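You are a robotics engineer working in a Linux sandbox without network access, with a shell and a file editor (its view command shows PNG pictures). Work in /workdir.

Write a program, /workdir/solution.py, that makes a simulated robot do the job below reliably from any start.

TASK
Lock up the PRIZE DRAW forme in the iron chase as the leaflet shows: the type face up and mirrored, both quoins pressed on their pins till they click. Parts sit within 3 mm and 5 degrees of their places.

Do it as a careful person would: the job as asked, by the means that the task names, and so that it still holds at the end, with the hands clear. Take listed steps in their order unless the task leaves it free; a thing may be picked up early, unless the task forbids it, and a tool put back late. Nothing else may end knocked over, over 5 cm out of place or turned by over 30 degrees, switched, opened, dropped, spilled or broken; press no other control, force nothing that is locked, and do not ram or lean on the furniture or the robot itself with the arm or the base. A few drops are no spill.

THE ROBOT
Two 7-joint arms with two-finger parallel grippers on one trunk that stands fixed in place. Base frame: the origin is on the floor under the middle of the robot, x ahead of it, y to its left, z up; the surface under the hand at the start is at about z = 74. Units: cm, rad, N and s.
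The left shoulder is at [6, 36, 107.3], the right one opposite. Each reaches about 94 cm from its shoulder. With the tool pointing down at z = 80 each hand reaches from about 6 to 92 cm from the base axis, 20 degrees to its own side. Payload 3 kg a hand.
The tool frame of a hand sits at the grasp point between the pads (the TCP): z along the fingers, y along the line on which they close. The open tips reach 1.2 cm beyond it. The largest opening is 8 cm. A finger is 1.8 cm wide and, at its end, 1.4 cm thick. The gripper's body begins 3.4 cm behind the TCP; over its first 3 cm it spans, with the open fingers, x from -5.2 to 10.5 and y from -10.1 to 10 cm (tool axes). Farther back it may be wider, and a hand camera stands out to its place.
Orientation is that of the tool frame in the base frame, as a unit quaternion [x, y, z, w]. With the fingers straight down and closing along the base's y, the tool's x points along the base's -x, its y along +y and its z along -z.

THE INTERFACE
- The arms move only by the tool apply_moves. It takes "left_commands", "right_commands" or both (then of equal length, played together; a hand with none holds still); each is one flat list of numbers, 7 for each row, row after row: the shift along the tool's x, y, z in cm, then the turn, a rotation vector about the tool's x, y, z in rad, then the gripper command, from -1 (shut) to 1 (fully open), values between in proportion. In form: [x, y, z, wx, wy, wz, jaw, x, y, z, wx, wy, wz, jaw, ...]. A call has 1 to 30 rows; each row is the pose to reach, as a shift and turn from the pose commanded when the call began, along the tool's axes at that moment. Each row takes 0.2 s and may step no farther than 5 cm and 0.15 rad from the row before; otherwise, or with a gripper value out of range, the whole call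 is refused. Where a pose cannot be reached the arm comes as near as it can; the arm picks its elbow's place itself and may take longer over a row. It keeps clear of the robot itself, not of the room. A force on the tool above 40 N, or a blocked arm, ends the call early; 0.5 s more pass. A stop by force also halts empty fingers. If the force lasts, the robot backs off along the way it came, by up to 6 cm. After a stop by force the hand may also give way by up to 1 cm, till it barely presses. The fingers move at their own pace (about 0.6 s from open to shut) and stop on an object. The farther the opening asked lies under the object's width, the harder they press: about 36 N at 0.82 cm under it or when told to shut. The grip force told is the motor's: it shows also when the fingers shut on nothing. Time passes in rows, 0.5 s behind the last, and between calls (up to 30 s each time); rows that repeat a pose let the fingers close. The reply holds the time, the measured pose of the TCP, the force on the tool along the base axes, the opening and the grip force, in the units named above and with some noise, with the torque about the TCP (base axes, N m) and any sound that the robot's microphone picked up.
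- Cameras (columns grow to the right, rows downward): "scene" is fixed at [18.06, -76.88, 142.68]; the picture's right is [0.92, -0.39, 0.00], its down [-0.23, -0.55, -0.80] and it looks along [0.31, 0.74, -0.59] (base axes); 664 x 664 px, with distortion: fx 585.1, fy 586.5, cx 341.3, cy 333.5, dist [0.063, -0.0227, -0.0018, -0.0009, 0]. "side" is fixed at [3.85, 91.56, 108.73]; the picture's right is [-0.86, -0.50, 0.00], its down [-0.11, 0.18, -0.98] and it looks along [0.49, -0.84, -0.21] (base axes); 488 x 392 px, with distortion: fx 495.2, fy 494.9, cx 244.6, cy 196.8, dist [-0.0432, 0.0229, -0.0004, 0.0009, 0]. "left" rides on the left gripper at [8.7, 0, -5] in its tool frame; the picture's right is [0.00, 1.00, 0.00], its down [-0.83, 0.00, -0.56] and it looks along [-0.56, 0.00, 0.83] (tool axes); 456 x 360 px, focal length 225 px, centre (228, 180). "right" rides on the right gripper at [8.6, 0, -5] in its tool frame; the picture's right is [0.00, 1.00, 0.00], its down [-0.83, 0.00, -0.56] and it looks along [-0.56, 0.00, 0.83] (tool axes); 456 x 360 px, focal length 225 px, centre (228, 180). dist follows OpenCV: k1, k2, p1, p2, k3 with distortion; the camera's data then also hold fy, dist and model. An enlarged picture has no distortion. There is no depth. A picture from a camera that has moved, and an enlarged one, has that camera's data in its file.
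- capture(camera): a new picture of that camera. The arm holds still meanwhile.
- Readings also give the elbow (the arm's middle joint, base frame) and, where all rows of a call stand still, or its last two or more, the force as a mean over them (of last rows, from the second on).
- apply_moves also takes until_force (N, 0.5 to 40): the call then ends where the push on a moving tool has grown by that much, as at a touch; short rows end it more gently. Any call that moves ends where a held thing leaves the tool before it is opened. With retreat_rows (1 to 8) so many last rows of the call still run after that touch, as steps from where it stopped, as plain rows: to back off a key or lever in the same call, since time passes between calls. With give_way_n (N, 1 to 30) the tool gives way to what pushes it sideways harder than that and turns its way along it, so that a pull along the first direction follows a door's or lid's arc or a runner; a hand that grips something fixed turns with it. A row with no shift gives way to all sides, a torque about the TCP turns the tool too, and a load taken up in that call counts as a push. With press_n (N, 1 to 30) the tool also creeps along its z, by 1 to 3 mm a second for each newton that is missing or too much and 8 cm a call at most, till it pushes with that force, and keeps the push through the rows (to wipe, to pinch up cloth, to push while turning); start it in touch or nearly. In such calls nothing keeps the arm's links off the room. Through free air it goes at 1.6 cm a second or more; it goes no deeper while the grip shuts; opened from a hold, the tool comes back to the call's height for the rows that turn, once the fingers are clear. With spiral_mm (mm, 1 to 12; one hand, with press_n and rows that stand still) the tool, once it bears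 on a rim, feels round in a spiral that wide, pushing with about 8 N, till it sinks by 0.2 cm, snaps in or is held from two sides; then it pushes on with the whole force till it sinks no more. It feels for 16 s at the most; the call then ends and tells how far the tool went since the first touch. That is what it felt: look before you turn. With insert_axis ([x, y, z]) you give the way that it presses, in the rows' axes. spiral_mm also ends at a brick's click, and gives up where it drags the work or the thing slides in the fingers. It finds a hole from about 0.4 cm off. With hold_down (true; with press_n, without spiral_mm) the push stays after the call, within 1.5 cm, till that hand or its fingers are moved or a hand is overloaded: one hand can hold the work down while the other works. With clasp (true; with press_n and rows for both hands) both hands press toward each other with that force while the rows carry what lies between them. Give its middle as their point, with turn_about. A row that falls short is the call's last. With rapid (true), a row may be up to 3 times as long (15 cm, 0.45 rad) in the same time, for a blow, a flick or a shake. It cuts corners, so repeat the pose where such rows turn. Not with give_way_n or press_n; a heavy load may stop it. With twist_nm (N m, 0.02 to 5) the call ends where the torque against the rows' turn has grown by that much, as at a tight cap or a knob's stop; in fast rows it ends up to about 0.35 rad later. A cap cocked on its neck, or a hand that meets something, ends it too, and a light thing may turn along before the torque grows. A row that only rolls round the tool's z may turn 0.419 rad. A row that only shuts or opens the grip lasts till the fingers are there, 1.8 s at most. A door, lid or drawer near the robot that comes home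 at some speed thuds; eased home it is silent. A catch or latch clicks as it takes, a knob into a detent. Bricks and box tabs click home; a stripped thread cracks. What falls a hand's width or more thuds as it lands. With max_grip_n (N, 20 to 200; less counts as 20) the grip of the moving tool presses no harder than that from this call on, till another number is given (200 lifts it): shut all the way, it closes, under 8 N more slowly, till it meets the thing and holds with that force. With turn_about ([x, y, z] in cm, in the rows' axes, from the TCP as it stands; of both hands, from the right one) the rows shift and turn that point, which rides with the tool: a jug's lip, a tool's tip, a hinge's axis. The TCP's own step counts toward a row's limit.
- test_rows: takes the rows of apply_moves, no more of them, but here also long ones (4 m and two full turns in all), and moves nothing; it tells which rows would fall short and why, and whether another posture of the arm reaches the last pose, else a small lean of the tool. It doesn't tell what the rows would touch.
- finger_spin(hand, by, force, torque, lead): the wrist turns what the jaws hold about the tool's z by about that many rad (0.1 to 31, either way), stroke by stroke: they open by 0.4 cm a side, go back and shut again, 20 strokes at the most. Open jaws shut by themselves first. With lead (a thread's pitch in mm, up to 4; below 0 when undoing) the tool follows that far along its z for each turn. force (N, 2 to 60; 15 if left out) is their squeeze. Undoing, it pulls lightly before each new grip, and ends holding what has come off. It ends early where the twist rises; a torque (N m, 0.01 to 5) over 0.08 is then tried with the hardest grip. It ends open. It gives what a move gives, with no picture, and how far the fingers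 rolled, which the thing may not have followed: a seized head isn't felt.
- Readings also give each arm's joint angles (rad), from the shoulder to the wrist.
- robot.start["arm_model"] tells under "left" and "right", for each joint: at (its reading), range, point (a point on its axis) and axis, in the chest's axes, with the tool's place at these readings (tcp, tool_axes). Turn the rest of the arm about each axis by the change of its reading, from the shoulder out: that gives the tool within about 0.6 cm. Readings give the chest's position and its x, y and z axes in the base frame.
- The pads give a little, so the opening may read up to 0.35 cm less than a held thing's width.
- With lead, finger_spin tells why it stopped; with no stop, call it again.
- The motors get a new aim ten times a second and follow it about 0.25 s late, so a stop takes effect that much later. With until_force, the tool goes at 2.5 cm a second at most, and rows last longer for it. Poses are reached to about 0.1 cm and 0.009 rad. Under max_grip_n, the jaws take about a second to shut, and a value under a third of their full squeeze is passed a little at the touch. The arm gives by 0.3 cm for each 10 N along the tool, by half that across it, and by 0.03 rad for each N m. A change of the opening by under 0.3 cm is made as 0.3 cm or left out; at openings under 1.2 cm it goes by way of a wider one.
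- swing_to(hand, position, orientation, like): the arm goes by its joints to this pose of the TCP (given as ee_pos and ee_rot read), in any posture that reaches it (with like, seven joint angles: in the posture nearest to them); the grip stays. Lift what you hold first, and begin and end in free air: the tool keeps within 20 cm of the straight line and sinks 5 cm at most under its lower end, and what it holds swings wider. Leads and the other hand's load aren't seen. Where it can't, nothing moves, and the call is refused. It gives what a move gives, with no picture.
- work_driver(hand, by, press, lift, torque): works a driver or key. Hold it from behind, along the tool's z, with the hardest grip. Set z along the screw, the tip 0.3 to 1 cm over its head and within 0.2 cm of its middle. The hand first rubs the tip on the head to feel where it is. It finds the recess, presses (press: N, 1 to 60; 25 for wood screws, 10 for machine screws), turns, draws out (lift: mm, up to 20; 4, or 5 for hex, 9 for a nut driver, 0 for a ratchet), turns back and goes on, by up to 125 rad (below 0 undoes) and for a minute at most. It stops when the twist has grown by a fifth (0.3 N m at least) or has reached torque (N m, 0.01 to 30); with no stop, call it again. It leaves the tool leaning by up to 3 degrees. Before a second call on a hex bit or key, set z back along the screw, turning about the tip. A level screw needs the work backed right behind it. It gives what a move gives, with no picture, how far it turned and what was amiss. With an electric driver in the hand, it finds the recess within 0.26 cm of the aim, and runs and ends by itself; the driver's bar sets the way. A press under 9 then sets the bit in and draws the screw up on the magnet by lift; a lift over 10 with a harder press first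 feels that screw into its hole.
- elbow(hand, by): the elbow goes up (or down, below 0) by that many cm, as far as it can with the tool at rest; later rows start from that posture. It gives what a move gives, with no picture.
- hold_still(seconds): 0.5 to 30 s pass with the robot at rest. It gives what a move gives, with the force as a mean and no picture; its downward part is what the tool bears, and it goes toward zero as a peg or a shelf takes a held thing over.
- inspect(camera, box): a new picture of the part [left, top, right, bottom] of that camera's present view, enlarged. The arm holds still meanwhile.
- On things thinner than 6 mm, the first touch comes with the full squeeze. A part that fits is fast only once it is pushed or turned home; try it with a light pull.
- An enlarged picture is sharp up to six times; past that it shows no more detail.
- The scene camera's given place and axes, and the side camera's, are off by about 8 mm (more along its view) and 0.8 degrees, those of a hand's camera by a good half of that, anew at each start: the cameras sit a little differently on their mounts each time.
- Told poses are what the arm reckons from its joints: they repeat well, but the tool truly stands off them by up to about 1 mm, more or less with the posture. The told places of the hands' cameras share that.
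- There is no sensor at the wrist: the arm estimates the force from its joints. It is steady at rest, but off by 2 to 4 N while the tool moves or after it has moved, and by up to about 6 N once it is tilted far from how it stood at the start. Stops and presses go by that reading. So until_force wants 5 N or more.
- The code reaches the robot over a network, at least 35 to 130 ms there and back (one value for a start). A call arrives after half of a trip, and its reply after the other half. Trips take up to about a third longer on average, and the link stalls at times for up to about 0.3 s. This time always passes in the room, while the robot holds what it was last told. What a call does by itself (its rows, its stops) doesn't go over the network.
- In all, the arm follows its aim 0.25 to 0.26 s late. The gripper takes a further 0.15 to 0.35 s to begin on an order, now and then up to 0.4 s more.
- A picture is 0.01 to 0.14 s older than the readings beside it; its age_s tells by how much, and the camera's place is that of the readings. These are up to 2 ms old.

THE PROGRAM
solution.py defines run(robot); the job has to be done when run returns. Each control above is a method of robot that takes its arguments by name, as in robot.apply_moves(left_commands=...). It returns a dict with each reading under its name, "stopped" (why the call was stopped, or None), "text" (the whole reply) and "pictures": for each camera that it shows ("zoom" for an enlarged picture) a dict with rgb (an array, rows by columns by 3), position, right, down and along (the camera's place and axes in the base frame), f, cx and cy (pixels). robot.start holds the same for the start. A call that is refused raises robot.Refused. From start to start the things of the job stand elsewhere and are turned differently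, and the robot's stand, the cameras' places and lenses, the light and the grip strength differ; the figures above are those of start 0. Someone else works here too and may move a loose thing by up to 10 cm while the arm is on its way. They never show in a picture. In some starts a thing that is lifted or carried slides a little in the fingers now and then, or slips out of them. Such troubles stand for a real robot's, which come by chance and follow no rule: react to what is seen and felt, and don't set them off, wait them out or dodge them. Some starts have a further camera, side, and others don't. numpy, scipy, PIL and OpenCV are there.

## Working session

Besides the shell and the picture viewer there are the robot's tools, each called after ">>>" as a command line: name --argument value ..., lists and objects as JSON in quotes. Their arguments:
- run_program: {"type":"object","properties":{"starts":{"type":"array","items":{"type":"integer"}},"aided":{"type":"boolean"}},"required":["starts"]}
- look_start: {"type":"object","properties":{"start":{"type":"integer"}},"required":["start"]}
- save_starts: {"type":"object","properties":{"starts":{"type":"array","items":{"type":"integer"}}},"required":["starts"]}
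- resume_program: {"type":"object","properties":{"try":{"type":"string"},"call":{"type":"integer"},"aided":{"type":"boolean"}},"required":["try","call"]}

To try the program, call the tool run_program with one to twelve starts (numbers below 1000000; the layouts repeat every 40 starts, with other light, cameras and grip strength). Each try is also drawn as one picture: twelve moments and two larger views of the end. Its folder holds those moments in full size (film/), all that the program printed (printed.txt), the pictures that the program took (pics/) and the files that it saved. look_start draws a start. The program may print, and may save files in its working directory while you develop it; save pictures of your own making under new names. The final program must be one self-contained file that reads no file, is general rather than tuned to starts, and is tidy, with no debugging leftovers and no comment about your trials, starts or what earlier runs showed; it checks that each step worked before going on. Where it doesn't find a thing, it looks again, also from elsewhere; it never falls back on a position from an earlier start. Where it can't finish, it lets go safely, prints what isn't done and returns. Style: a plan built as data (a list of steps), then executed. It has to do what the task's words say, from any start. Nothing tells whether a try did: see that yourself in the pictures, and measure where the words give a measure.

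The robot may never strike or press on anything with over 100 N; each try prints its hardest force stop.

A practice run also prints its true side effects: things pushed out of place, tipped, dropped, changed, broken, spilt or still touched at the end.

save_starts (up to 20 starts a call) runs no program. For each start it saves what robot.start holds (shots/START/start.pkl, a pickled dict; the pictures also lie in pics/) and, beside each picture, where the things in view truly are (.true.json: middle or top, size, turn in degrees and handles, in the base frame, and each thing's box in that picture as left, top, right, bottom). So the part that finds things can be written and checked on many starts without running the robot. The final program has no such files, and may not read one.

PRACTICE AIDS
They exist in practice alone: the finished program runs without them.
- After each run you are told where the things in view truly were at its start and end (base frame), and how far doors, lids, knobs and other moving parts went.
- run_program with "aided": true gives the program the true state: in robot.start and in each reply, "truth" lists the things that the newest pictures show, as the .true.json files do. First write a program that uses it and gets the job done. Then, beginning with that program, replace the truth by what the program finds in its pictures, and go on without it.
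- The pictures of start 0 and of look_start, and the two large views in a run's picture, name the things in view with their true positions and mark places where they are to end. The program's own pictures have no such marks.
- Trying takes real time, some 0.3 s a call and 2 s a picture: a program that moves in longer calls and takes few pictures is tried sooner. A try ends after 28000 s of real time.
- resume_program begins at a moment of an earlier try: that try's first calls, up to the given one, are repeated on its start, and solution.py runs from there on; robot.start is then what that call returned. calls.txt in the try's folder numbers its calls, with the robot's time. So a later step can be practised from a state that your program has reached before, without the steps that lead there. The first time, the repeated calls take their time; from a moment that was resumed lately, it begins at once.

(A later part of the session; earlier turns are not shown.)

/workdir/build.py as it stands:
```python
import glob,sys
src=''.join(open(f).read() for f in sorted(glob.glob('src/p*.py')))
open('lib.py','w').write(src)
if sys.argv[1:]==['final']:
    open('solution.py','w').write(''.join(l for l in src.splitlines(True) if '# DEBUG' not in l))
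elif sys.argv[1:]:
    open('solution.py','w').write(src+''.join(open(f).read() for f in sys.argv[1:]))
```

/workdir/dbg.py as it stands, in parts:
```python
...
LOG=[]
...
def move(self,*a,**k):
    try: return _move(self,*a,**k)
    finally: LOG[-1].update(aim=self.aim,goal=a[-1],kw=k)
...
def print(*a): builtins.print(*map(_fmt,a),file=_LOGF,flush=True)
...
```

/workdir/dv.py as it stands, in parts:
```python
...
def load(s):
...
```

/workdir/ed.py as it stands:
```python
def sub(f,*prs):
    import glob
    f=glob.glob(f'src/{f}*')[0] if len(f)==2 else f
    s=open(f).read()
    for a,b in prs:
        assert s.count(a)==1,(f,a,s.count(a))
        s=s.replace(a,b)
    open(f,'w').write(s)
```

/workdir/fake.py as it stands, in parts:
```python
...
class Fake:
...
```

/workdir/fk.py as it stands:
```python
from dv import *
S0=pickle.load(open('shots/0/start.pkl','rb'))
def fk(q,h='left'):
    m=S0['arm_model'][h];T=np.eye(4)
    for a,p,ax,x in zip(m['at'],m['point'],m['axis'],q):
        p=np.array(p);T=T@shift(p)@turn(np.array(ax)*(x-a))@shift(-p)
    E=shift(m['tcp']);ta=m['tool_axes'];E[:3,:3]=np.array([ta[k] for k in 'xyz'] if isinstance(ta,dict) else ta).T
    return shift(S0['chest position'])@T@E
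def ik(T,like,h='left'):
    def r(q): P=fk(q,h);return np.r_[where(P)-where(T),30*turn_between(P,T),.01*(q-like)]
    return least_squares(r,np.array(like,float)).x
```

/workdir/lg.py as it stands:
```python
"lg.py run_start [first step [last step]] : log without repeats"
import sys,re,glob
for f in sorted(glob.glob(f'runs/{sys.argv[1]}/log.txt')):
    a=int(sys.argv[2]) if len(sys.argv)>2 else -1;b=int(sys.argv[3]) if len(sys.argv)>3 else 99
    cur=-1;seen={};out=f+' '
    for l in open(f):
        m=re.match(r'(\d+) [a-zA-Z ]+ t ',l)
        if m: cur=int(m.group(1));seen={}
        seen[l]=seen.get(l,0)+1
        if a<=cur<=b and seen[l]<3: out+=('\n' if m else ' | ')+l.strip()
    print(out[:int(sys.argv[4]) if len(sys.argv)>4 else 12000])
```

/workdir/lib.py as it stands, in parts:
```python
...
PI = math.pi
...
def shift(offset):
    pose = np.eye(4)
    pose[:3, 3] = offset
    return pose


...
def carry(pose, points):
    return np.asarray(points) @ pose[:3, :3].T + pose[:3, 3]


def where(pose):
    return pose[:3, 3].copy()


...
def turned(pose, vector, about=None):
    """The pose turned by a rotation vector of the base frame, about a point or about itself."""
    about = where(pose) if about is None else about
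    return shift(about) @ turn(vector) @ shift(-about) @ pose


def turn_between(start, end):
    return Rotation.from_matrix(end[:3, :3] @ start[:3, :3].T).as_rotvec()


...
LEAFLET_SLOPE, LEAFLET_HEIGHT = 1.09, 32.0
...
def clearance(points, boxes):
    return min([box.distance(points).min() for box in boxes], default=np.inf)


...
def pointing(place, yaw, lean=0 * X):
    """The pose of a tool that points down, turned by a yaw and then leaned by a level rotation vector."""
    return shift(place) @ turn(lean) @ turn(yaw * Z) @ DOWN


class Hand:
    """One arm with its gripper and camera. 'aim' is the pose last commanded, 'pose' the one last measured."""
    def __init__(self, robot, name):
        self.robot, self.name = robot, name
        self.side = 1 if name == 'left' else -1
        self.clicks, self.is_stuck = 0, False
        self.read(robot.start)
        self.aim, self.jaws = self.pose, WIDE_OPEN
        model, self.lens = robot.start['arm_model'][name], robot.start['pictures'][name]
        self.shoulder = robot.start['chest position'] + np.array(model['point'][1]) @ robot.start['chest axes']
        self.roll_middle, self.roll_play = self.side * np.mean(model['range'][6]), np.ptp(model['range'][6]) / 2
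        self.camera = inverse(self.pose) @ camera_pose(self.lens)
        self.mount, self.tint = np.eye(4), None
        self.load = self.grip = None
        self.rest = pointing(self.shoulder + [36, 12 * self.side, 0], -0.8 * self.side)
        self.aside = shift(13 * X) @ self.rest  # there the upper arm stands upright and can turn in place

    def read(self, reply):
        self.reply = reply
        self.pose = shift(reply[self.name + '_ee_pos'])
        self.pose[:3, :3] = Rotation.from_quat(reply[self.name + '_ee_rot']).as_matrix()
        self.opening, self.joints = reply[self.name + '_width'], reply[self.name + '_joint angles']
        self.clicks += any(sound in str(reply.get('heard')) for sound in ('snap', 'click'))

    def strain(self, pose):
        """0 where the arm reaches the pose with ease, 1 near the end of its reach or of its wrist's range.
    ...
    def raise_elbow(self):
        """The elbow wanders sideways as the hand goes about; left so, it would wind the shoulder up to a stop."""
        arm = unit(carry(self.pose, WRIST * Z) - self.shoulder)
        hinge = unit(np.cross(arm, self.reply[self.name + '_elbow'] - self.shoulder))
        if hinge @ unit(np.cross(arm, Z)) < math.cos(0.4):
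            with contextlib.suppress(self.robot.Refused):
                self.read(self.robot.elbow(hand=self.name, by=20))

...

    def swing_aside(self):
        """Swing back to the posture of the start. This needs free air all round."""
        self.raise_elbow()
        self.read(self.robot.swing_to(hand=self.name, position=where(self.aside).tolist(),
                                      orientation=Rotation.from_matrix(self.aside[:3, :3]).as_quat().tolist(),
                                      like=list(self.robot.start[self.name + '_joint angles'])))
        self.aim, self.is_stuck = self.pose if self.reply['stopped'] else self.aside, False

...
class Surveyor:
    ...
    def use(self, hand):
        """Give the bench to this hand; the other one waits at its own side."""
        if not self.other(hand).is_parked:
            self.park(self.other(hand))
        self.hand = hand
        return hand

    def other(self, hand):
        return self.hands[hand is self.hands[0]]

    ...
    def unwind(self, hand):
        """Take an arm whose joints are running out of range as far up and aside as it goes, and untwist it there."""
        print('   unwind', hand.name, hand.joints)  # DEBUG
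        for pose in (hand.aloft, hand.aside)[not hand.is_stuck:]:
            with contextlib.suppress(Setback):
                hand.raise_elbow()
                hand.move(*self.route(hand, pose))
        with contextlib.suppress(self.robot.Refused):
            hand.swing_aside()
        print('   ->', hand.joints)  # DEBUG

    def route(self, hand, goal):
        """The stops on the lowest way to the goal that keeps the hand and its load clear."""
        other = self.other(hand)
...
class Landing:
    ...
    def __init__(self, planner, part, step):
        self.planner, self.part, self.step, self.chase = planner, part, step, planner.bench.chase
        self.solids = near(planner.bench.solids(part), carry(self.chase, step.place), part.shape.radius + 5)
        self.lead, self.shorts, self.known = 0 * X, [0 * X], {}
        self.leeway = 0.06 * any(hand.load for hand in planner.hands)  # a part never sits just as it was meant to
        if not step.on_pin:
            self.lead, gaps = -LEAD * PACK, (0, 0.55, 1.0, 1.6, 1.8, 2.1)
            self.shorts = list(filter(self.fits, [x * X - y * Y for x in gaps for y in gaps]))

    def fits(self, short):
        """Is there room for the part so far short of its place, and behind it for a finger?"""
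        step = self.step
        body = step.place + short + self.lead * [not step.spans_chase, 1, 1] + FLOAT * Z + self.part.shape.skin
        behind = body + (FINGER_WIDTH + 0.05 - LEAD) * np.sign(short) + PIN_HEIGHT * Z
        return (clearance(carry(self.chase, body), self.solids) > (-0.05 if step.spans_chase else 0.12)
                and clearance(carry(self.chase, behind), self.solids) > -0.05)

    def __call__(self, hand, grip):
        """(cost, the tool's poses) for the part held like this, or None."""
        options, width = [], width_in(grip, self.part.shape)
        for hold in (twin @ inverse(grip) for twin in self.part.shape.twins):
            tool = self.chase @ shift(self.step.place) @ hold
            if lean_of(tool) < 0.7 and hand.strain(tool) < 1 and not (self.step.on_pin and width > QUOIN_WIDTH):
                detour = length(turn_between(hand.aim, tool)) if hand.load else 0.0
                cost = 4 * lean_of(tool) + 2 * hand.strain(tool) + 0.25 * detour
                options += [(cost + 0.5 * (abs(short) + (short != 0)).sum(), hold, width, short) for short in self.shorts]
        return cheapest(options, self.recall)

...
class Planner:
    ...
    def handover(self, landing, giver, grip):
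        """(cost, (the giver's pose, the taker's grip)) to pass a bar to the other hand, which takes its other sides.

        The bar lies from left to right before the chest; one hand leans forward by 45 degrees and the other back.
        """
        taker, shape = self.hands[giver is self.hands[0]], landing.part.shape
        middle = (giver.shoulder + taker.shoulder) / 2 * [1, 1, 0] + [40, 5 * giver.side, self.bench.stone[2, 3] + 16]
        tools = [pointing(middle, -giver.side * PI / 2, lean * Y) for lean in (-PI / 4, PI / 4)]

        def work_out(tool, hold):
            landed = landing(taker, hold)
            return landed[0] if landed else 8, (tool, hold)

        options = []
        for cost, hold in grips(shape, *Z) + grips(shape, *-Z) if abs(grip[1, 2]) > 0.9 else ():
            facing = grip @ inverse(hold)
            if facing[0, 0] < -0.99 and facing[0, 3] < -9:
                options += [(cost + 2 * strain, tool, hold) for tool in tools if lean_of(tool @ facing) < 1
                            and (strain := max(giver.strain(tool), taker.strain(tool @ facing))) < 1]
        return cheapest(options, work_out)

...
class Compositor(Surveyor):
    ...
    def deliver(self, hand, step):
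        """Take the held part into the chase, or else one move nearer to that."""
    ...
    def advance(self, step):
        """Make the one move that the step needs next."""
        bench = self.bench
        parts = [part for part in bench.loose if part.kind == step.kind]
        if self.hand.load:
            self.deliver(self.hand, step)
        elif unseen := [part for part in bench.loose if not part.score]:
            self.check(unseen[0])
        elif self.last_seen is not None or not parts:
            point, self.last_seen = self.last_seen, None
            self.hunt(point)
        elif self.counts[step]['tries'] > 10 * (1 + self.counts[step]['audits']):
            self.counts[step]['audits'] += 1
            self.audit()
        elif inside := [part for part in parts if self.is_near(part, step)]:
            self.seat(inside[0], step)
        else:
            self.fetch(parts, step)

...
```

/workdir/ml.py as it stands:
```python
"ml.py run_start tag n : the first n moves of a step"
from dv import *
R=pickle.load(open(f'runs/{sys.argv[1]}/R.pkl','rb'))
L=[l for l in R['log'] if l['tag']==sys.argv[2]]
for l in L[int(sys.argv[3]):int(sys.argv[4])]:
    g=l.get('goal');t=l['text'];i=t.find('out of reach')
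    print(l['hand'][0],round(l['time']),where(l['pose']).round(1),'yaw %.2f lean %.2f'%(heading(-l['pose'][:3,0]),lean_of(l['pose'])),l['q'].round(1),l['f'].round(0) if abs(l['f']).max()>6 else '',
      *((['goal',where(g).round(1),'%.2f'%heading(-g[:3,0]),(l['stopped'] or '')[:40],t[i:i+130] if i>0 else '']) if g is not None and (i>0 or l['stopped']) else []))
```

```bash
cd /workdir && python ml.py 021_start25 14 0 26; echo; python ml.py 021_start27 14 5 26; cat > x5.py <<'E'
def run(robot):
    P=builtins.print
    like=[0.058, -0.379, 0.054, 2.599, 0.026, 0.922, 0.094]
    def swing(T,like):
        try:
            r=robot.swing_to(hand='left',position=where(T).tolist(),orientation=Rotation.from_matrix(T[:3,:3]).as_quat().tolist(),like=like);P('swung',r['stopped'],np.round(r['left_joint angles'],2),r['left_width']);return True
        except robot.Refused as e: P('refused',e)
    T=shift(robot.start['left_ee_pos']);T[:3,:3]=Rotation.from_quat(robot.start['left_ee_rot']).as_matrix()
    P(where(T),robot.start['left_joint angles'])
    swing(pointing([55,48,107.3],-.8),like) or swing(T,like) or swing(pointing([66,20,105],-.8,-.8*Y),like)
E
python build.py dbg.py x5.py
```

```text
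l 829 [ 42.   48.1 107.3] yaw -0.80 lean 0.00 [ 0.3 -0.6 -0.6  2.6 -0.3  1.1 -0.8] 
r 831 [ 42.  -48.  107.3] yaw 0.80 lean 0.01 [ 0.1 -0.6 -0.3  2.6 -0.2  1.1 -0.9] 
r 834 [ 68.1 -39.6  81.8] yaw 0.10 lean 0.26 [ 0.1  0.6 -0.2  1.9  0.6  0.8 -0.6] 
r 838 [ 68.  -37.9  76. ] yaw 0.10 lean 0.26 [ 0.1  0.7 -0.2  1.8  0.6  0.7 -0.6] 
r 840 [ 68.  -37.9  76. ] yaw 0.10 lean 0.26 [ 0.1  0.7 -0.2  1.8  0.6  0.7 -0.6] 
r 841 [ 67.9 -37.9  80.1] yaw 0.10 lean 0.26 [ 0.1  0.7 -0.2  1.9  0.6  0.7 -0.6] 
r 844 [46.  -4.9 91.1] yaw 1.57 lean 0.79 [ 1.9  0.6 -0.8  2.4  1.6 -0.3 -2. ] 
l 847 [53.2  9.2 96.4] yaw -1.60 lean 0.79 [ 0.6  0.6 -0.3  1.5  0.4  1.8 -1.3] 
l 849 [50.2  4.3 93.7] yaw -1.59 lean 0.79 [ 0.7  0.6 -0.2  1.6  0.4  1.7 -1.3] 
l 851 [47.4  4.4 90.8] yaw -1.59 lean 0.78 [ 0.7  0.6 -0.3  1.7  0.5  1.6 -1.3] 
l 854 [47.4  4.4 90.8] yaw -1.59 lean 0.79 [ 0.7  0.6 -0.3  1.7  0.5  1.6 -1.3] 
r 855 [46.1 -5.  91.1] yaw 1.56 lean 0.78 [ 1.9  0.6 -0.8  2.4  1.6 -0.3 -2. ] 
r 857 [40.4 -9.9 96.7] yaw 1.57 lean 0.78 [ 2.3  0.3 -1.2  2.6  1.8 -0.5 -2.3] 
r 859 [ 40.9 -20.4  99.5] yaw 1.38 lean 0.57 [ 2.9  0.3 -2.2  2.5  2.8 -0.4 -3.6]  goal [ 42.  -48.  107.3] 0.80  out of reach, approached as far as the arm can: row 3 (row 3: joint 1, 5, 7 at its end (1 is at the shoulder); short by 2.3 cm and
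l 860 [47.4  4.3 90.8] yaw -1.59 lean 0.79 [ 0.7  0.6 -0.3  1.7  0.5  1.6 -1.3] 
l 861 [47.4  4.3 90.8] yaw -1.59 lean 0.79 [ 0.7  0.6 -0.3  1.7  0.5  1.6 -1.3] 
l 866 [56.9 27.9 81.1] yaw 3.14 lean 0.00 [ 0.4  0.4 -0.2  2.3  0.2  0.4 -3.1] 
l 869 [56.9 28.  77. ] yaw 3.14 lean 0.01 [ 0.3  0.5 -0.1  2.3  0.2  0.3 -3.1] 
l 870 [56.9 28.  77. ] yaw 3.14 lean 0.01 [ 0.3  0.5 -0.1  2.3  0.2  0.3 -3.1] 
l 871 [56.9 28.  77. ] yaw 3.14 lean 0.01 [ 0.3  0.5 -0.1  2.3  0.2  0.3 -3.1] 
l 872 [56.9 28.  81.2] yaw 3.14 lean 0.01 [ 0.4  0.4 -0.2  2.3  0.2  0.4 -3.1] 
r 873 [ 41.1 -20.3  99.9] yaw 1.38 lean 0.58 [ 2.9  0.3 -2.3  2.5  2.8 -0.4 -3.6]  goal [ 41.5 -20.2 103.4] 1.39  out of reach, approached as far as the arm can: row 1 (row 1: joint 1, 5, 7 at its end (1 is at the shoulder); short by 3.5 cm and
r 874 [ 41.5 -20.9 100. ] yaw 1.36 lean 0.57 [ 2.9  0.3 -2.3  2.5  2.8 -0.4 -3.6]  goal [ 55.  -48.  107.3] 0.80  out of reach, approached as far as the arm can: row 1 (row 1: joint 1, 5, 7 at its end (1 is at the shoulder); short by 3.3 cm and
r 879 [ 55.  -48.  107.3] yaw 0.80 lean 0.00 [ 0.7 -0.2 -0.9  2.2 -0.2  1.1 -0.9] 
r 880 [ 42.  -47.9 107.2] yaw 0.80 lean 0.00 [ 0.4 -0.7 -0.7  2.6 -0.4  1.2 -0.8] 
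l 882 [48.2 26.4 90.1] yaw -2.75 lean 0.35 [ 0.9 -0.1 -0.7  2.7 -0.9  0.3 -1.7] 

r 667 [ 63.7 -38.   76. ] yaw 0.02 lean 0.01 [ 0.2  0.6 -0.2  2.1  0.3  0.4 -0.3] 
r 668 [ 63.7 -38.   76. ] yaw 0.02 lean 0.01 [ 0.2  0.6 -0.2  2.1  0.3  0.4 -0.3] 
r 669 [ 63.6 -38.   80.2] yaw 0.02 lean 0.00 [ 0.2  0.5 -0.2  2.1  0.3  0.5 -0.2] 
r 673 [45.9 -5.  91.1] yaw 1.57 lean 0.79 [ 2.2  0.7 -1.3  2.7 -0.  -0.2 -0.5] 
l 677 [53.1 10.  96.4] yaw -1.58 lean 0.78 [ 0.7  0.6 -0.3  1.6  0.4  1.8 -1.4] 
l 679 [50.2  4.8 93.6] yaw -1.58 lean 0.78 [ 0.8  0.6 -0.3  1.6  0.5  1.7 -1.3] 
l 682 [47.3  4.8 90.8] yaw -1.58 lean 0.78 [ 0.8  0.6 -0.3  1.8  0.5  1.6 -1.3] 
l 683 [47.3  4.9 90.8] yaw -1.58 lean 0.78 [ 0.8  0.6 -0.3  1.8  0.5  1.6 -1.3] 
r 685 [46.  -4.9 91.1] yaw 1.57 lean 0.79 [ 2.2  0.7 -1.3  2.7 -0.  -0.2 -0.4] 
r 687 [ 40.3 -10.   96.6] yaw 1.57 lean 0.79 [ 2.7  0.7 -1.8  2.9 -0.  -0.1 -0.6] 
r 689 [ 40.4 -10.   96.7] yaw 1.57 lean 0.79 [ 2.8  0.5 -2.1  2.8 -1.3  0.1  0.4] 
r 695 [ 55.  -47.8 107.4] yaw 0.81 lean 0.00 [ 1.7  0.3 -2.   2.2  0.3  1.1 -1.3] 
r 699 [ 55.  -48.  107.3] yaw 0.80 lean 0.00 [ 1.4 -1.1 -1.3  2.1 -1.   1.6 -0.3] 
r 701 [ 55.  -47.9 107.3] yaw 0.80 lean 0.00 [ 0.9 -0.3 -1.1  2.2 -0.3  1.1 -0.8] 
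r 702 [ 42.  -47.9 107.3] yaw 0.80 lean 0.01 [ 0.5 -0.7 -0.8  2.6 -0.5  1.2 -0.7] 
l 706 [53.9 -5.3 80.9] yaw 0.00 lean 0.00 [ 1.3  0.7 -0.6  1.9  0.6  0.7  0.3] 
l 709 [53.6 -5.4 77.3] yaw -0.00 lean 0.01 [ 1.2  0.8 -0.5  1.8  0.6  0.7  0.3] 
l 710 [53.8 -4.9 77.2] yaw -0.01 lean 0.01 [ 1.2  0.8 -0.5  1.8  0.6  0.7  0.3] 
l 711 [53.8 -5.  77.2] yaw -0.01 lean 0.01 [ 1.2  0.8 -0.5  1.8  0.6  0.7  0.3] 
l 712 [53.8 -5.  77.2] yaw -0.01 lean 0.01 [ 1.2  0.8 -0.5  1.8  0.6  0.7  0.3] 
l 714 [53.8 -5.  81.4] yaw -0.01 lean 0.01 [ 1.3  0.7 -0.6  1.9  0.6  0.7  0.3] 
```

>>> resume_program --try "021_start24" --call 376

```text
start 24: the program ran to its end; ended at 766 s after 3 calls; force stops 0; side effects: fm d2 is still touched; picture: runs/023_start24/film.png
truly, at the start (base frame, cm): letter p block middle [75.9, 32.2, 76.4], turned 64.0 degrees; letter r block middle [44.7, 24.0, 76.1], turned 105.0 degrees; letter i block middle [74.0, 13.7, 76.4], turned 40.0 degrees; letter z block middle [64.0, 45.7, 75.4], turned -97.0 degrees; letter e block middle [51.1, 38.4, 76.4], turned -174.0 degrees; star ornament middle [45.9, 15.1, 76.4], turned -118.0 degrees; letter d block middle [44.4, 41.2, 75.8], turned -179.0 degrees; letter r block middle [57.8, 39.0, 76.4], turned 154.0 degrees; letter a block middle [73.1, 41.0, 76.4], turned 146.0 degrees; letter w block middle [63.6, 24.9, 76.4], turned 101.0 degrees; metal quad middle [54.3, 24.8, 76.0], turned -139.0 degrees; long furniture bar middle [54.9, -13.7, 76.0], turned -3.0 degrees; long furniture bar middle [63.2, -20.3, 76.0], turned 0.0 degrees; thin reglet middle [71.4, -24.7, 76.0], turned -175.0 degrees; short furniture bar middle [76.2, -32.6, 76.0], turned -134.0 degrees; short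 furniture bar middle [54.4, -25.8, 76.0], turned 70.0 degrees
truly, at the end (base frame, cm): letter p block middle [64.1, -2.3, 76.8], turned -90.0 degrees; letter r block middle [57.8, 1.3, 76.8], turned -90.0 degrees; letter i block middle [64.1, 3.4, 76.8], turned 90.0 degrees; letter z block middle [64.1, 5.8, 76.8], turned -90.0 degrees; letter e block middle [64.1, 8.6, 76.8], turned -90.0 degrees; star ornament middle [64.1, 11.9, 76.8], turned -90.0 degrees; letter d block middle [56.8, 12.2, 100.6], turned 20.0 degrees; letter r block middle [64.1, 0.9, 76.8], turned -90.0 degrees; letter a block middle [57.8, 4.8, 76.8], turned -90.0 degrees; letter w block middle [57.8, 9.1, 76.8], turned -90.0 degrees; metal quad middle [57.8, 12.8, 76.4], turned -90.0 degrees; long furniture bar middle [54.9, -13.7, 76.0], turned -3.0 degrees; long furniture bar middle [67.5, 4.1, 76.4], turned 90.0 degrees; thin reglet middle [61.0, 5.0, 76.4], turned -90.0 degrees; short furniture bar middle [60.9, 15.0, 76.4], turned -90.0 degrees; short furniture bar middle [54.4, -25.8, 76.0], turned 70.0 degrees
[ 56.16  12.41 101.75] [0.302, 0.255, 0.248, 1.852, 2.815, -0.569, -3.662]
refused it found no way there; nothing moved
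refused it found no way there; nothing moved
refused it found no way there; nothing moved
```

```bash
cd /workdir && cat > e.py <<'E'
from ed import sub
sub('p4',
("""        model, self.lens = robot.start['arm_model'][name], robot.start['pictures'][name]
        self.shoulder = robot.start['chest position'] + np.array(model['point'][1]) @ robot.start['chest axes']
""","""        model, self.lens = robot.start['arm_model'][name], robot.start['pictures'][name]
        self.first_pose, self.first_joints = self.pose, self.joints
        self.pivots = robot.start['chest position'] + np.array(model['point']) @ robot.start['chest axes']
        self.axes, self.shoulder = np.array(model['axis']) @ robot.start['chest axes'], self.pivots[1]
"""),
("reply[self.name + '_width'], reply[self.name + '_joint angles']","reply[self.name + '_width'], np.array(reply[self.name + '_joint angles'])"),
("like=list(self.robot.start[self.name + '_joint angles'])","like=self.first_joints.tolist()"),
('''    def swing_aside(self):
''','''    def pose_at(self, joints):
        pose = self.first_pose
        for angle, axis, pivot in reversed(list(zip(joints - self.first_joints, self.axes, self.pivots))):
            pose = turned(pose, angle * axis, pivot)
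        return pose

    def right_wrist(self):
        """A wrist that has turned over comes right again when the tool circles the forearm the way back."""
        *arm, twist, _, roll = self.joints
        if abs(twist) > PI / 2:
            self.move(*[self.pose_at([*arm, twist - by, 0.7, np.clip(roll + by, -3.0, 1.5)])
                        for by in np.linspace(0.1, 1, 10) * twist])

    def swing_aside(self):
'''))
E
python e.py
python - <<'E'
import pickle
S=pickle.load(open('/workdir/shots/0/start.pkl','rb'))
print([k for k in S])
import numpy as np
print(np.array(S['arm_model']['left']['at'])-S['left_joint angles'],np.array(S['arm_model']['right']['at'])-S['right_joint angles'])
E
cat > x5.py <<'E'
def run(robot):
    P=builtins.print
    P(list(robot.start), list(robot.start['pictures']))
    robot.start['pictures']=robot.capture(camera='left')['pictures']
    h=Hand(robot,'left');h.jaws=0
    P(robot.start['arm_model']['left']['at'],h.joints)
    try: h.right_wrist()
    except Setback as e: P(h.reply['text'][-200:])
    for l in LOG: P(where(l['pose']).round(),l['q'])
    h.raise_elbow();h.move(h.aside);P(h.joints,h.opening)
E
python build.py dbg.py x5.py
```

```text
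['stopped', 'text', 'time', 'left_ee_pos', 'left_ee_rot', 'left_ft_force', 'left_wrist_torque', 'left_width', 'left_gripper_force', 'left_joint angles', 'left_elbow', 'right_ee_pos', 'right_ee_rot', 'right_ft_force', 'right_wrist_torque', 'right_width', 'right_gripper_force', 'right_joint angles', 'right_elbow', 'chest position', 'chest axes', 'pictures', 'arm_model']
[ 1.2e-04 -4.3e-04  4.5e-04 -2.0e-04 -6.9e-04  6.0e-05 -4.5e-04] [-0.00085 -0.00064 -0.00045 -0.00027 -0.00064 -0.00032  0.00061]
```

>>> resume_program --try "021_start24" --call 376

```text
start 24: the program crashed; ended at 767 s after 3 calls; force stops 0; side effects: fm d2 is still touched; picture: runs/024_start24/film.png
truly, at the start (base frame, cm): letter p block middle [75.9, 32.2, 76.4], turned 64.0 degrees; letter r block middle [44.7, 24.0, 76.1], turned 105.0 degrees; letter i block middle [74.0, 13.7, 76.4], turned 40.0 degrees; letter z block middle [64.0, 45.7, 75.4], turned -97.0 degrees; letter e block middle [51.1, 38.4, 76.4], turned -174.0 degrees; star ornament middle [45.9, 15.1, 76.4], turned -118.0 degrees; letter d block middle [44.4, 41.2, 75.8], turned -179.0 degrees; letter r block middle [57.8, 39.0, 76.4], turned 154.0 degrees; letter a block middle [73.1, 41.0, 76.4], turned 146.0 degrees; letter w block middle [63.6, 24.9, 76.4], turned 101.0 degrees; metal quad middle [54.3, 24.8, 76.0], turned -139.0 degrees; long furniture bar middle [54.9, -13.7, 76.0], turned -3.0 degrees; long furniture bar middle [63.2, -20.3, 76.0], turned 0.0 degrees; thin reglet middle [71.4, -24.7, 76.0], turned -175.0 degrees; short furniture bar middle [76.2, -32.6, 76.0], turned -134.0 degrees; short furniture bar middle [54.4, -25.8, 76.0], turned 70.0 degrees
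truly, at the end (base frame, cm): letter p block middle [64.1, -2.3, 76.8], turned -90.0 degrees; letter r block middle [57.8, 1.3, 76.8], turned -90.0 degrees; letter i block middle [64.1, 3.4, 76.8], turned 90.0 degrees; letter z block middle [64.1, 5.8, 76.8], turned -90.0 degrees; letter e block middle [64.1, 8.6, 76.8], turned -90.0 degrees; star ornament middle [64.1, 11.9, 76.8], turned -90.0 degrees; letter d block middle [56.2, 13.7, 100.5], turned 22.0 degrees; letter r block middle [64.1, 0.9, 76.8], turned -90.0 degrees; letter a block middle [57.8, 4.8, 76.8], turned -90.0 degrees; letter w block middle [57.8, 9.1, 76.8], turned -90.0 degrees; metal quad middle [57.8, 12.8, 76.4], turned -90.0 degrees; long furniture bar middle [54.9, -13.7, 76.0], turned -3.0 degrees; long furniture bar middle [67.5, 4.1, 76.4], turned 90.0 degrees; thin reglet middle [61.0, 5.0, 76.4], turned -90.0 degrees; short furniture bar middle [60.9, 15.0, 76.4], turned -90.0 degrees; short furniture bar middle [54.4, -25.8, 76.0], turned 70.0 degrees
['stopped', 'text', 'time', 'left_ee_pos', 'left_ee_rot', 'left_ft_force', 'left_wrist_torque', 'left_width', 'left_gripper_force', 'left_joint angles', 'left_elbow', 'left hand out of reach, approached as far as the arm can', 'right_ee_pos', 'right_ee_rot', 'right_ft_force', 'right_wrist_torque', 'right_width', 'right_gripper_force', 'right_joint angles', 'right_elbow', "left joints allow a turn about the tool's z of", 'chest position', 'chest axes', 'pictures', 'arm_model'] []
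[0.06458, -0.3646, 0.09146, 2.45184, 0.03718, 1.05296, 0.1309] [ 0.3   0.26  0.25  1.85  2.81 -0.57 -3.66]
lbow: [-3.38, -37.59, 138.51]
left joints allow a turn about the tool's z of: [0.0, -5.76]
chest position: [-0.02, -0.01, 107.29]
chest axes: [[1.0, 0.0, 0.0001], [0.0, 1.0, 0.0], [-0.0001, 0.0, 1.0]]
[ 56.  12. 102.] [ 0.3   0.26  0.25  1.85  2.81 -0.57 -3.66]
[ 56.  13. 102.] [ 0.29  0.25  0.25  1.86  2.82 -0.57 -3.66]
Traceback (most recent call last):
  File "solution.py", line 2117, in run
    h.raise_elbow();h.move(h.aside);P(h.joints,h.opening)
                    ~~~~~~^^^^^^^^^
  File "solution.py", line 2091, in move
    try: return _move(self,*a,**k)
                ~~~~~^^^^^^^^^^^^^
  File "solution.py", line 1035, in move
    raise Setback(stopped or 'a pose was out of reach')
<run_path>.Setback: a pose was out of reach
```

```bash
cd /workdir && cat > x5.py <<'E'
def run(robot):
    P=builtins.print
    robot.start['pictures']=robot.capture(camera='left')['pictures']
    h=Hand(robot,'left');h.jaws=0
    m=robot.start['arm_model']['left']
    h.first_joints=np.array(m['at']);h.first_pose=pointing(np.array(m['tcp'])+robot.start['chest position'],0)
    P(where(h.pose_at(h.joints))-where(h.pose),turn_between(h.pose_at(h.joints),h.pose))
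    try:
        h.right_wrist()
        h.raise_elbow();h.move(h.aside);P(h.joints,h.opening)
    except Setback as e: P(h.reply['text'].split('as far as the arm can')[-1][:120])
    for l in LOG: P(where(l['pose']).round(),l['q'])
E
python build.py dbg.py x5.py
```

```text
(no output)
```

>>> resume_program --try "021_start24" --call 376

```text
start 24: the program ran to its end; ended at 777 s after 4 calls; force stops 0; side effects: fm d2 is still touched; picture: runs/025_start24/film.png
truly, at the start (base frame, cm): letter p block middle [75.9, 32.2, 76.4], turned 64.0 degrees; letter r block middle [44.7, 24.0, 76.1], turned 105.0 degrees; letter i block middle [74.0, 13.7, 76.4], turned 40.0 degrees; letter z block middle [64.0, 45.7, 75.4], turned -97.0 degrees; letter e block middle [51.1, 38.4, 76.4], turned -174.0 degrees; star ornament middle [45.9, 15.1, 76.4], turned -118.0 degrees; letter d block middle [44.4, 41.2, 75.8], turned -179.0 degrees; letter r block middle [57.8, 39.0, 76.4], turned 154.0 degrees; letter a block middle [73.1, 41.0, 76.4], turned 146.0 degrees; letter w block middle [63.6, 24.9, 76.4], turned 101.0 degrees; metal quad middle [54.3, 24.8, 76.0], turned -139.0 degrees; long furniture bar middle [54.9, -13.7, 76.0], turned -3.0 degrees; long furniture bar middle [63.2, -20.3, 76.0], turned 0.0 degrees; thin reglet middle [71.4, -24.7, 76.0], turned -175.0 degrees; short furniture bar middle [76.2, -32.6, 76.0], turned -134.0 degrees; short furniture bar middle [54.4, -25.8, 76.0], turned 70.0 degrees
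truly, at the end (base frame, cm): letter p block middle [64.1, -2.3, 76.8], turned -90.0 degrees; letter r block middle [57.8, 1.3, 76.8], turned -90.0 degrees; letter i block middle [64.1, 3.4, 76.8], turned 90.0 degrees; letter z block middle [64.1, 5.8, 76.8], turned -90.0 degrees; letter e block middle [64.1, 8.6, 76.8], turned -90.0 degrees; star ornament middle [64.1, 11.9, 76.8], turned -90.0 degrees; letter d block middle [55.0, 47.9, 105.9], turned 44.0 degrees; letter r block middle [64.1, 0.9, 76.8], turned -90.0 degrees; letter a block middle [57.8, 4.8, 76.8], turned -90.0 degrees; letter w block middle [57.8, 9.1, 76.8], turned -90.0 degrees; metal quad middle [57.8, 12.8, 76.4], turned -90.0 degrees; long furniture bar middle [54.9, -13.7, 76.0], turned -3.0 degrees; long furniture bar middle [67.5, 4.1, 76.4], turned 90.0 degrees; thin reglet middle [61.0, 5.0, 76.4], turned -90.0 degrees; short furniture bar middle [60.9, 15.0, 76.4], turned -90.0 degrees; short furniture bar middle [54.4, -25.8, 76.0], turned 70.0 degrees
[-0.05 -0.05 -0.03] [-0. -0.  0.]
[-0.26 -0.13  0.02  2.22  0.    1.05 -1.03] 3.42
[ 56.  12. 102.] [ 0.3   0.26  0.25  1.85  2.81 -0.57 -3.66]
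[ 66.  -6. 116.] [-0.41  0.48  1.12  1.8   2.06  0.43 -3.15]
[ 65.   1. 107.] [ 0.16  0.27  0.4   1.85 -0.06  0.7  -0.81]
[ 55.  48. 107.] [-0.26 -0.13  0.02  2.22  0.    1.05 -1.03]
```

```bash
cd /workdir && cat > e.py <<'E'
from fk import *
from fake import Fake
R=Fake(0);H={n:Hand(R,n) for n in('left','right')}
for x in(46,50,53,56):
    T=pointing([x,-5,91.2],PI/2,-PI/4*Y);U=pointing([x+1.4,4.4,91],-PI/2,PI/4*Y)
    for h,P,like in(('right',T,[1.3,.6,-.4,2.4,0,0,-.8]),('right',T@shift(5*X-8*Z),[1.3,.6,-.4,2.4,0,0,-.8]),('left',U@shift(5*X-8*Z),[.6,.6,-.3,1.5,.4,1.8,-1.3])):
        print(x,h,ik(P,like,h).round(1),round(H[h].strain(P),2),end=' | ')
    print()
import glob
for f in sorted(glob.glob('runs/02[01]*/R.pkl'))[::2]:
    s=pickle.load(open(f,'rb'))['state'];print(where(s['chase']).round(),where(s['leaflet']).round(),carry(s['leaflet'],[0,LEAFLET_HEIGHT,0]).round())
E
python e.py
```

```text
46 right [ 2.2  0.7 -1.2  2.7  0.3 -0.2 -0.8] 0.34 | 46 right [ 2.7  0.7 -1.7  2.9  0.4 -0.1 -0.9] 0.74 | 46 left [ 0.6  0.6 -0.3  1.6  0.4  1.8 -1.3] 0.0 | 
50 right [ 2.   0.7 -1.2  2.6  0.3 -0.2 -0.8] 0.36 | 50 right [ 2.5  0.6 -1.7  2.8  0.3 -0.1 -0.9] 0.35 | 50 left [ 0.6  0.7 -0.3  1.3  0.4  1.9 -1.3] 0.28 | 
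53 right [ 1.8  0.7 -1.1  2.5  0.2 -0.2 -0.8] 0.36 | 53 right [ 2.4  0.6 -1.6  2.8  0.3 -0.2 -0.9] 0.29 | 53 left [ 0.5  0.8 -0.3  1.1  0.4  2.  -1.3] 0.68 | 
56 right [ 1.7  0.7 -1.1  2.4  0.2 -0.2 -0.8] 0.36 | 56 right [ 2.2  0.5 -1.5  2.7  0.2 -0.2 -0.9] 0.31 | 56 left [ 0.5  1.  -0.2  0.8  0.4  2.1 -1.3] 1.08 | 
[60.  4. 76.] [84.  8. 74.] [ 99.   5. 102.]
[50.  4. 76.] [74. -3. 74.] [ 88.  -4. 102.]
[60.  4. 76.] [81. 12. 74.] [ 96.  12. 102.]
[60.  4. 76.] [81.  4. 74.] [ 96.   5. 102.]
[60.  4. 75.] [83. 10. 74.] [ 98.  11. 102.]
```

```bash
cd /workdir && cat > e.py <<'E'
from ed import sub
sub('p5',
("""        for pose in (hand.aloft, hand.aside)[not hand.is_stuck:]:
            with contextlib.suppress(Setback):
                hand.raise_elbow()
                hand.move(*self.route(hand, pose))
""","""        with contextlib.suppress(Setback):
            hand.raise_elbow()
            if hand.is_stuck:
                hand.move(*self.route(hand, hand.aloft))
                if self.other(hand).is_parked:
                    hand.right_wrist()
        with contextlib.suppress(Setback):
            hand.move(*self.route(hand, hand.aside))
"""))
sub('p6',
("self.lead, self.shorts, self.known = 0 * X, [0 * X], {}","self.lead, self.shorts, self.known = 0 * X, [(0.0, 0 * X)], {}"),
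("list(filter(self.fits, [x * X - y * Y for x in gaps for y in gaps]))","list(filter(None, [self.rate(x * X - y * Y) for x in gaps for y in gaps]))"),
('''    def fits(self, short):
        """Is there room for the part so far short of its place, and behind it for a finger?"""
''','''    def rate(self, short):
        """(cost, short) if the part has room so far short of its place; at best a finger has room behind it."""
'''),
("""        return (clearance(carry(self.chase, body), self.solids) > (-0.05 if step.spans_chase else 0.12)
                and clearance(carry(self.chase, behind), self.solids) > -0.05)
""","""        if clearance(carry(self.chase, body), self.solids) < (-0.05 if step.spans_chase else 0.12):
            return None
        is_cramped = clearance(carry(self.chase, behind), self.solids) < -0.05
        return 0.5 * (abs(short) + (short != 0)).sum() + 4 * is_cramped, short
"""),
("[(cost + 0.5 * (abs(short) + (short != 0)).sum(), hold, width, short) for short in self.shorts]","[(cost + toll, hold, width, short) for toll, short in self.shorts]"),
("[40, 5 * giver.side,","[44, 5 * giver.side,"))
sub('p7',("self.deliver(self.hand, step)","self.deliver(self.use(self.hand), step)"))
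E
python e.py; python lg.py 021_start24 4 4 1500; python lg.py 021_start27 4 4 1200;python lg.py 021_start28 17 17 1200; python lg.py 021_start26 15 15 1200
```

```text
runs/021_start24/log.txt 
4 Z t 296.8 pic 54 | grasp left [1.13 0 0.82] lean 0.75 open 6.78 | hover 0.98 [0.06 -0.03 0.01] 0 | rival 0 | width -0.08 | lay left [58.25 1.07 77.36] 0.35 0.471 | in hand 0.81 0.81 [-0.01 -0.01 -0.04] [-0.03] | chase 0.79 [0 -0.03 0] -0.0021 | seen 0.83 0 | grasp left [0 0 1.41] lean 0 open 6.78 | hover 0.85 [-0.01 0.08 0] 0 | rival 1.04 | Z: a closer look shows how the Z truly lies | grasp right [0 0 1.41] lean 0 open 6.78 | hover 0.88 [0.04 0.02 -0.01] 0 | rival 0.963 | width -0.12 | in hand 0.72 0.72 [0 0 0.18] [0] | chase 0.85 [0.07 0.09 0] 0.0018 | landing [-0.16 0.16 0.18] | chase 0.79 [0.04 0 0] -0.0006 | seen 0.87 0 | lag [0.02 0.02]
runs/021_start27/log.txt 
4 Z t 257.1 pic 50 | grasp right [0 0 1.41] lean 0.39 open 6.78 | hover 0.93 [0.1 -0.12 0.07] 0.39 | rival 1.03 | Z: a closer look shows how the Z truly lies | grasp right [0 0 1.16] lean 0.41 open 4.6 | hover 0.95 [-0.03 0.01 -0.09] 0.407 | rival 0.963 | width -0.09 | in hand 0.61 0.61 [-0.21 0.05 -0.13] [-0.02] | chase 0.78 [-0.09 -0.07 0] -0.0036 | landing [1.8 0.16 0.18] | chase 0.81 [0.1 -0.02 0] 0.0019 | seen 0.91 0 | lag [0.06 2.07] | push [-1 0 0] right 0 [3.52 4.17 2.25] 1.6 | chase 0.85 [-0.01 0.02 0] -0 | seen 0.86 0 | lag [0.05 0.03]
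runs/021_start28/log.txt 
17 short quoin t 815.2 pic 118 | grasp right [0 0 1.53] lean 0.48 open 3.5 | hover 0.98 [-0.01 0.16 -0.03] 0.497 | rival 0.837 | width -0.05 | in hand 0.9 0.9 [-0.05 0 -0.03] [0.02] | chase 0.71 [-0.12 -0.06 0] -0.0068 | landing [0 0 0.4] | chase 0.64 [0.05 -0.01 0] -0.008 | seen 0.65 0 | lag [0.06 0.06] | touch [11.11 0.92 3.48] | press [11.1 0.93 3.47] None | chase 0.75 [-0.04 0.06 0] 0.0013 | seen 0.64 0 | lag [0.02 0.05] | touch [11.11 0.99 3.5] | press [11.16 1 3.35] snap | chase 0.71 [0.06 -0.01 0] -0.0001 | seen 0.66 0 | lag [0.06 0.02] | chase 0.72 [-0.05 -0.03 0] 0.0011 | chase 0.79 [0.05 -0.02 0] -0.0033 | audit 0.212 | The forme is locked up.
runs/021_start26/log.txt 
15 long bar t 742.4 pic 114 | grasp right [-9.55 0 1.29] lean 0 open 3.39 | hover 0.87 [-0.22 0.21 0.01] 0 | rival 1.01 | long bar: a closer look shows how the long bar truly lies | grasp left [4.78 -0.84 0] lean 0 open 3.27 | hover 0.81 [-0.13 -0.03 0.07] 0 | rival 0 | width 0.05 | lay left [56.32 -12.01 76.07] 0 0 | in hand 0.83 0.83 [0.12 -0.01 0] [0] | seen 0.88 0 | grasp right [9.55 0 1.29] lean 0 open 3.39 | hover 0.92 [-0.14 -0.02 0] 0 | width -0.07 | in hand 0.73 0.73 [-0.19 -0.02 0.03] [-0.01] | chase 0.62 [0.04 0.21 0] -0.0007 | landing [-0.23 0.16 0.6] | chase 0.73 [0.14 0.02 0] 0.0014 | seen 0.84 0 | lag [0.08 0.12] | chase 0.83 [-0.04 0.04 0] -0.0012 | chase 0.81 [-0.03 0.02 0] 0.0008 | audit 0.129
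```

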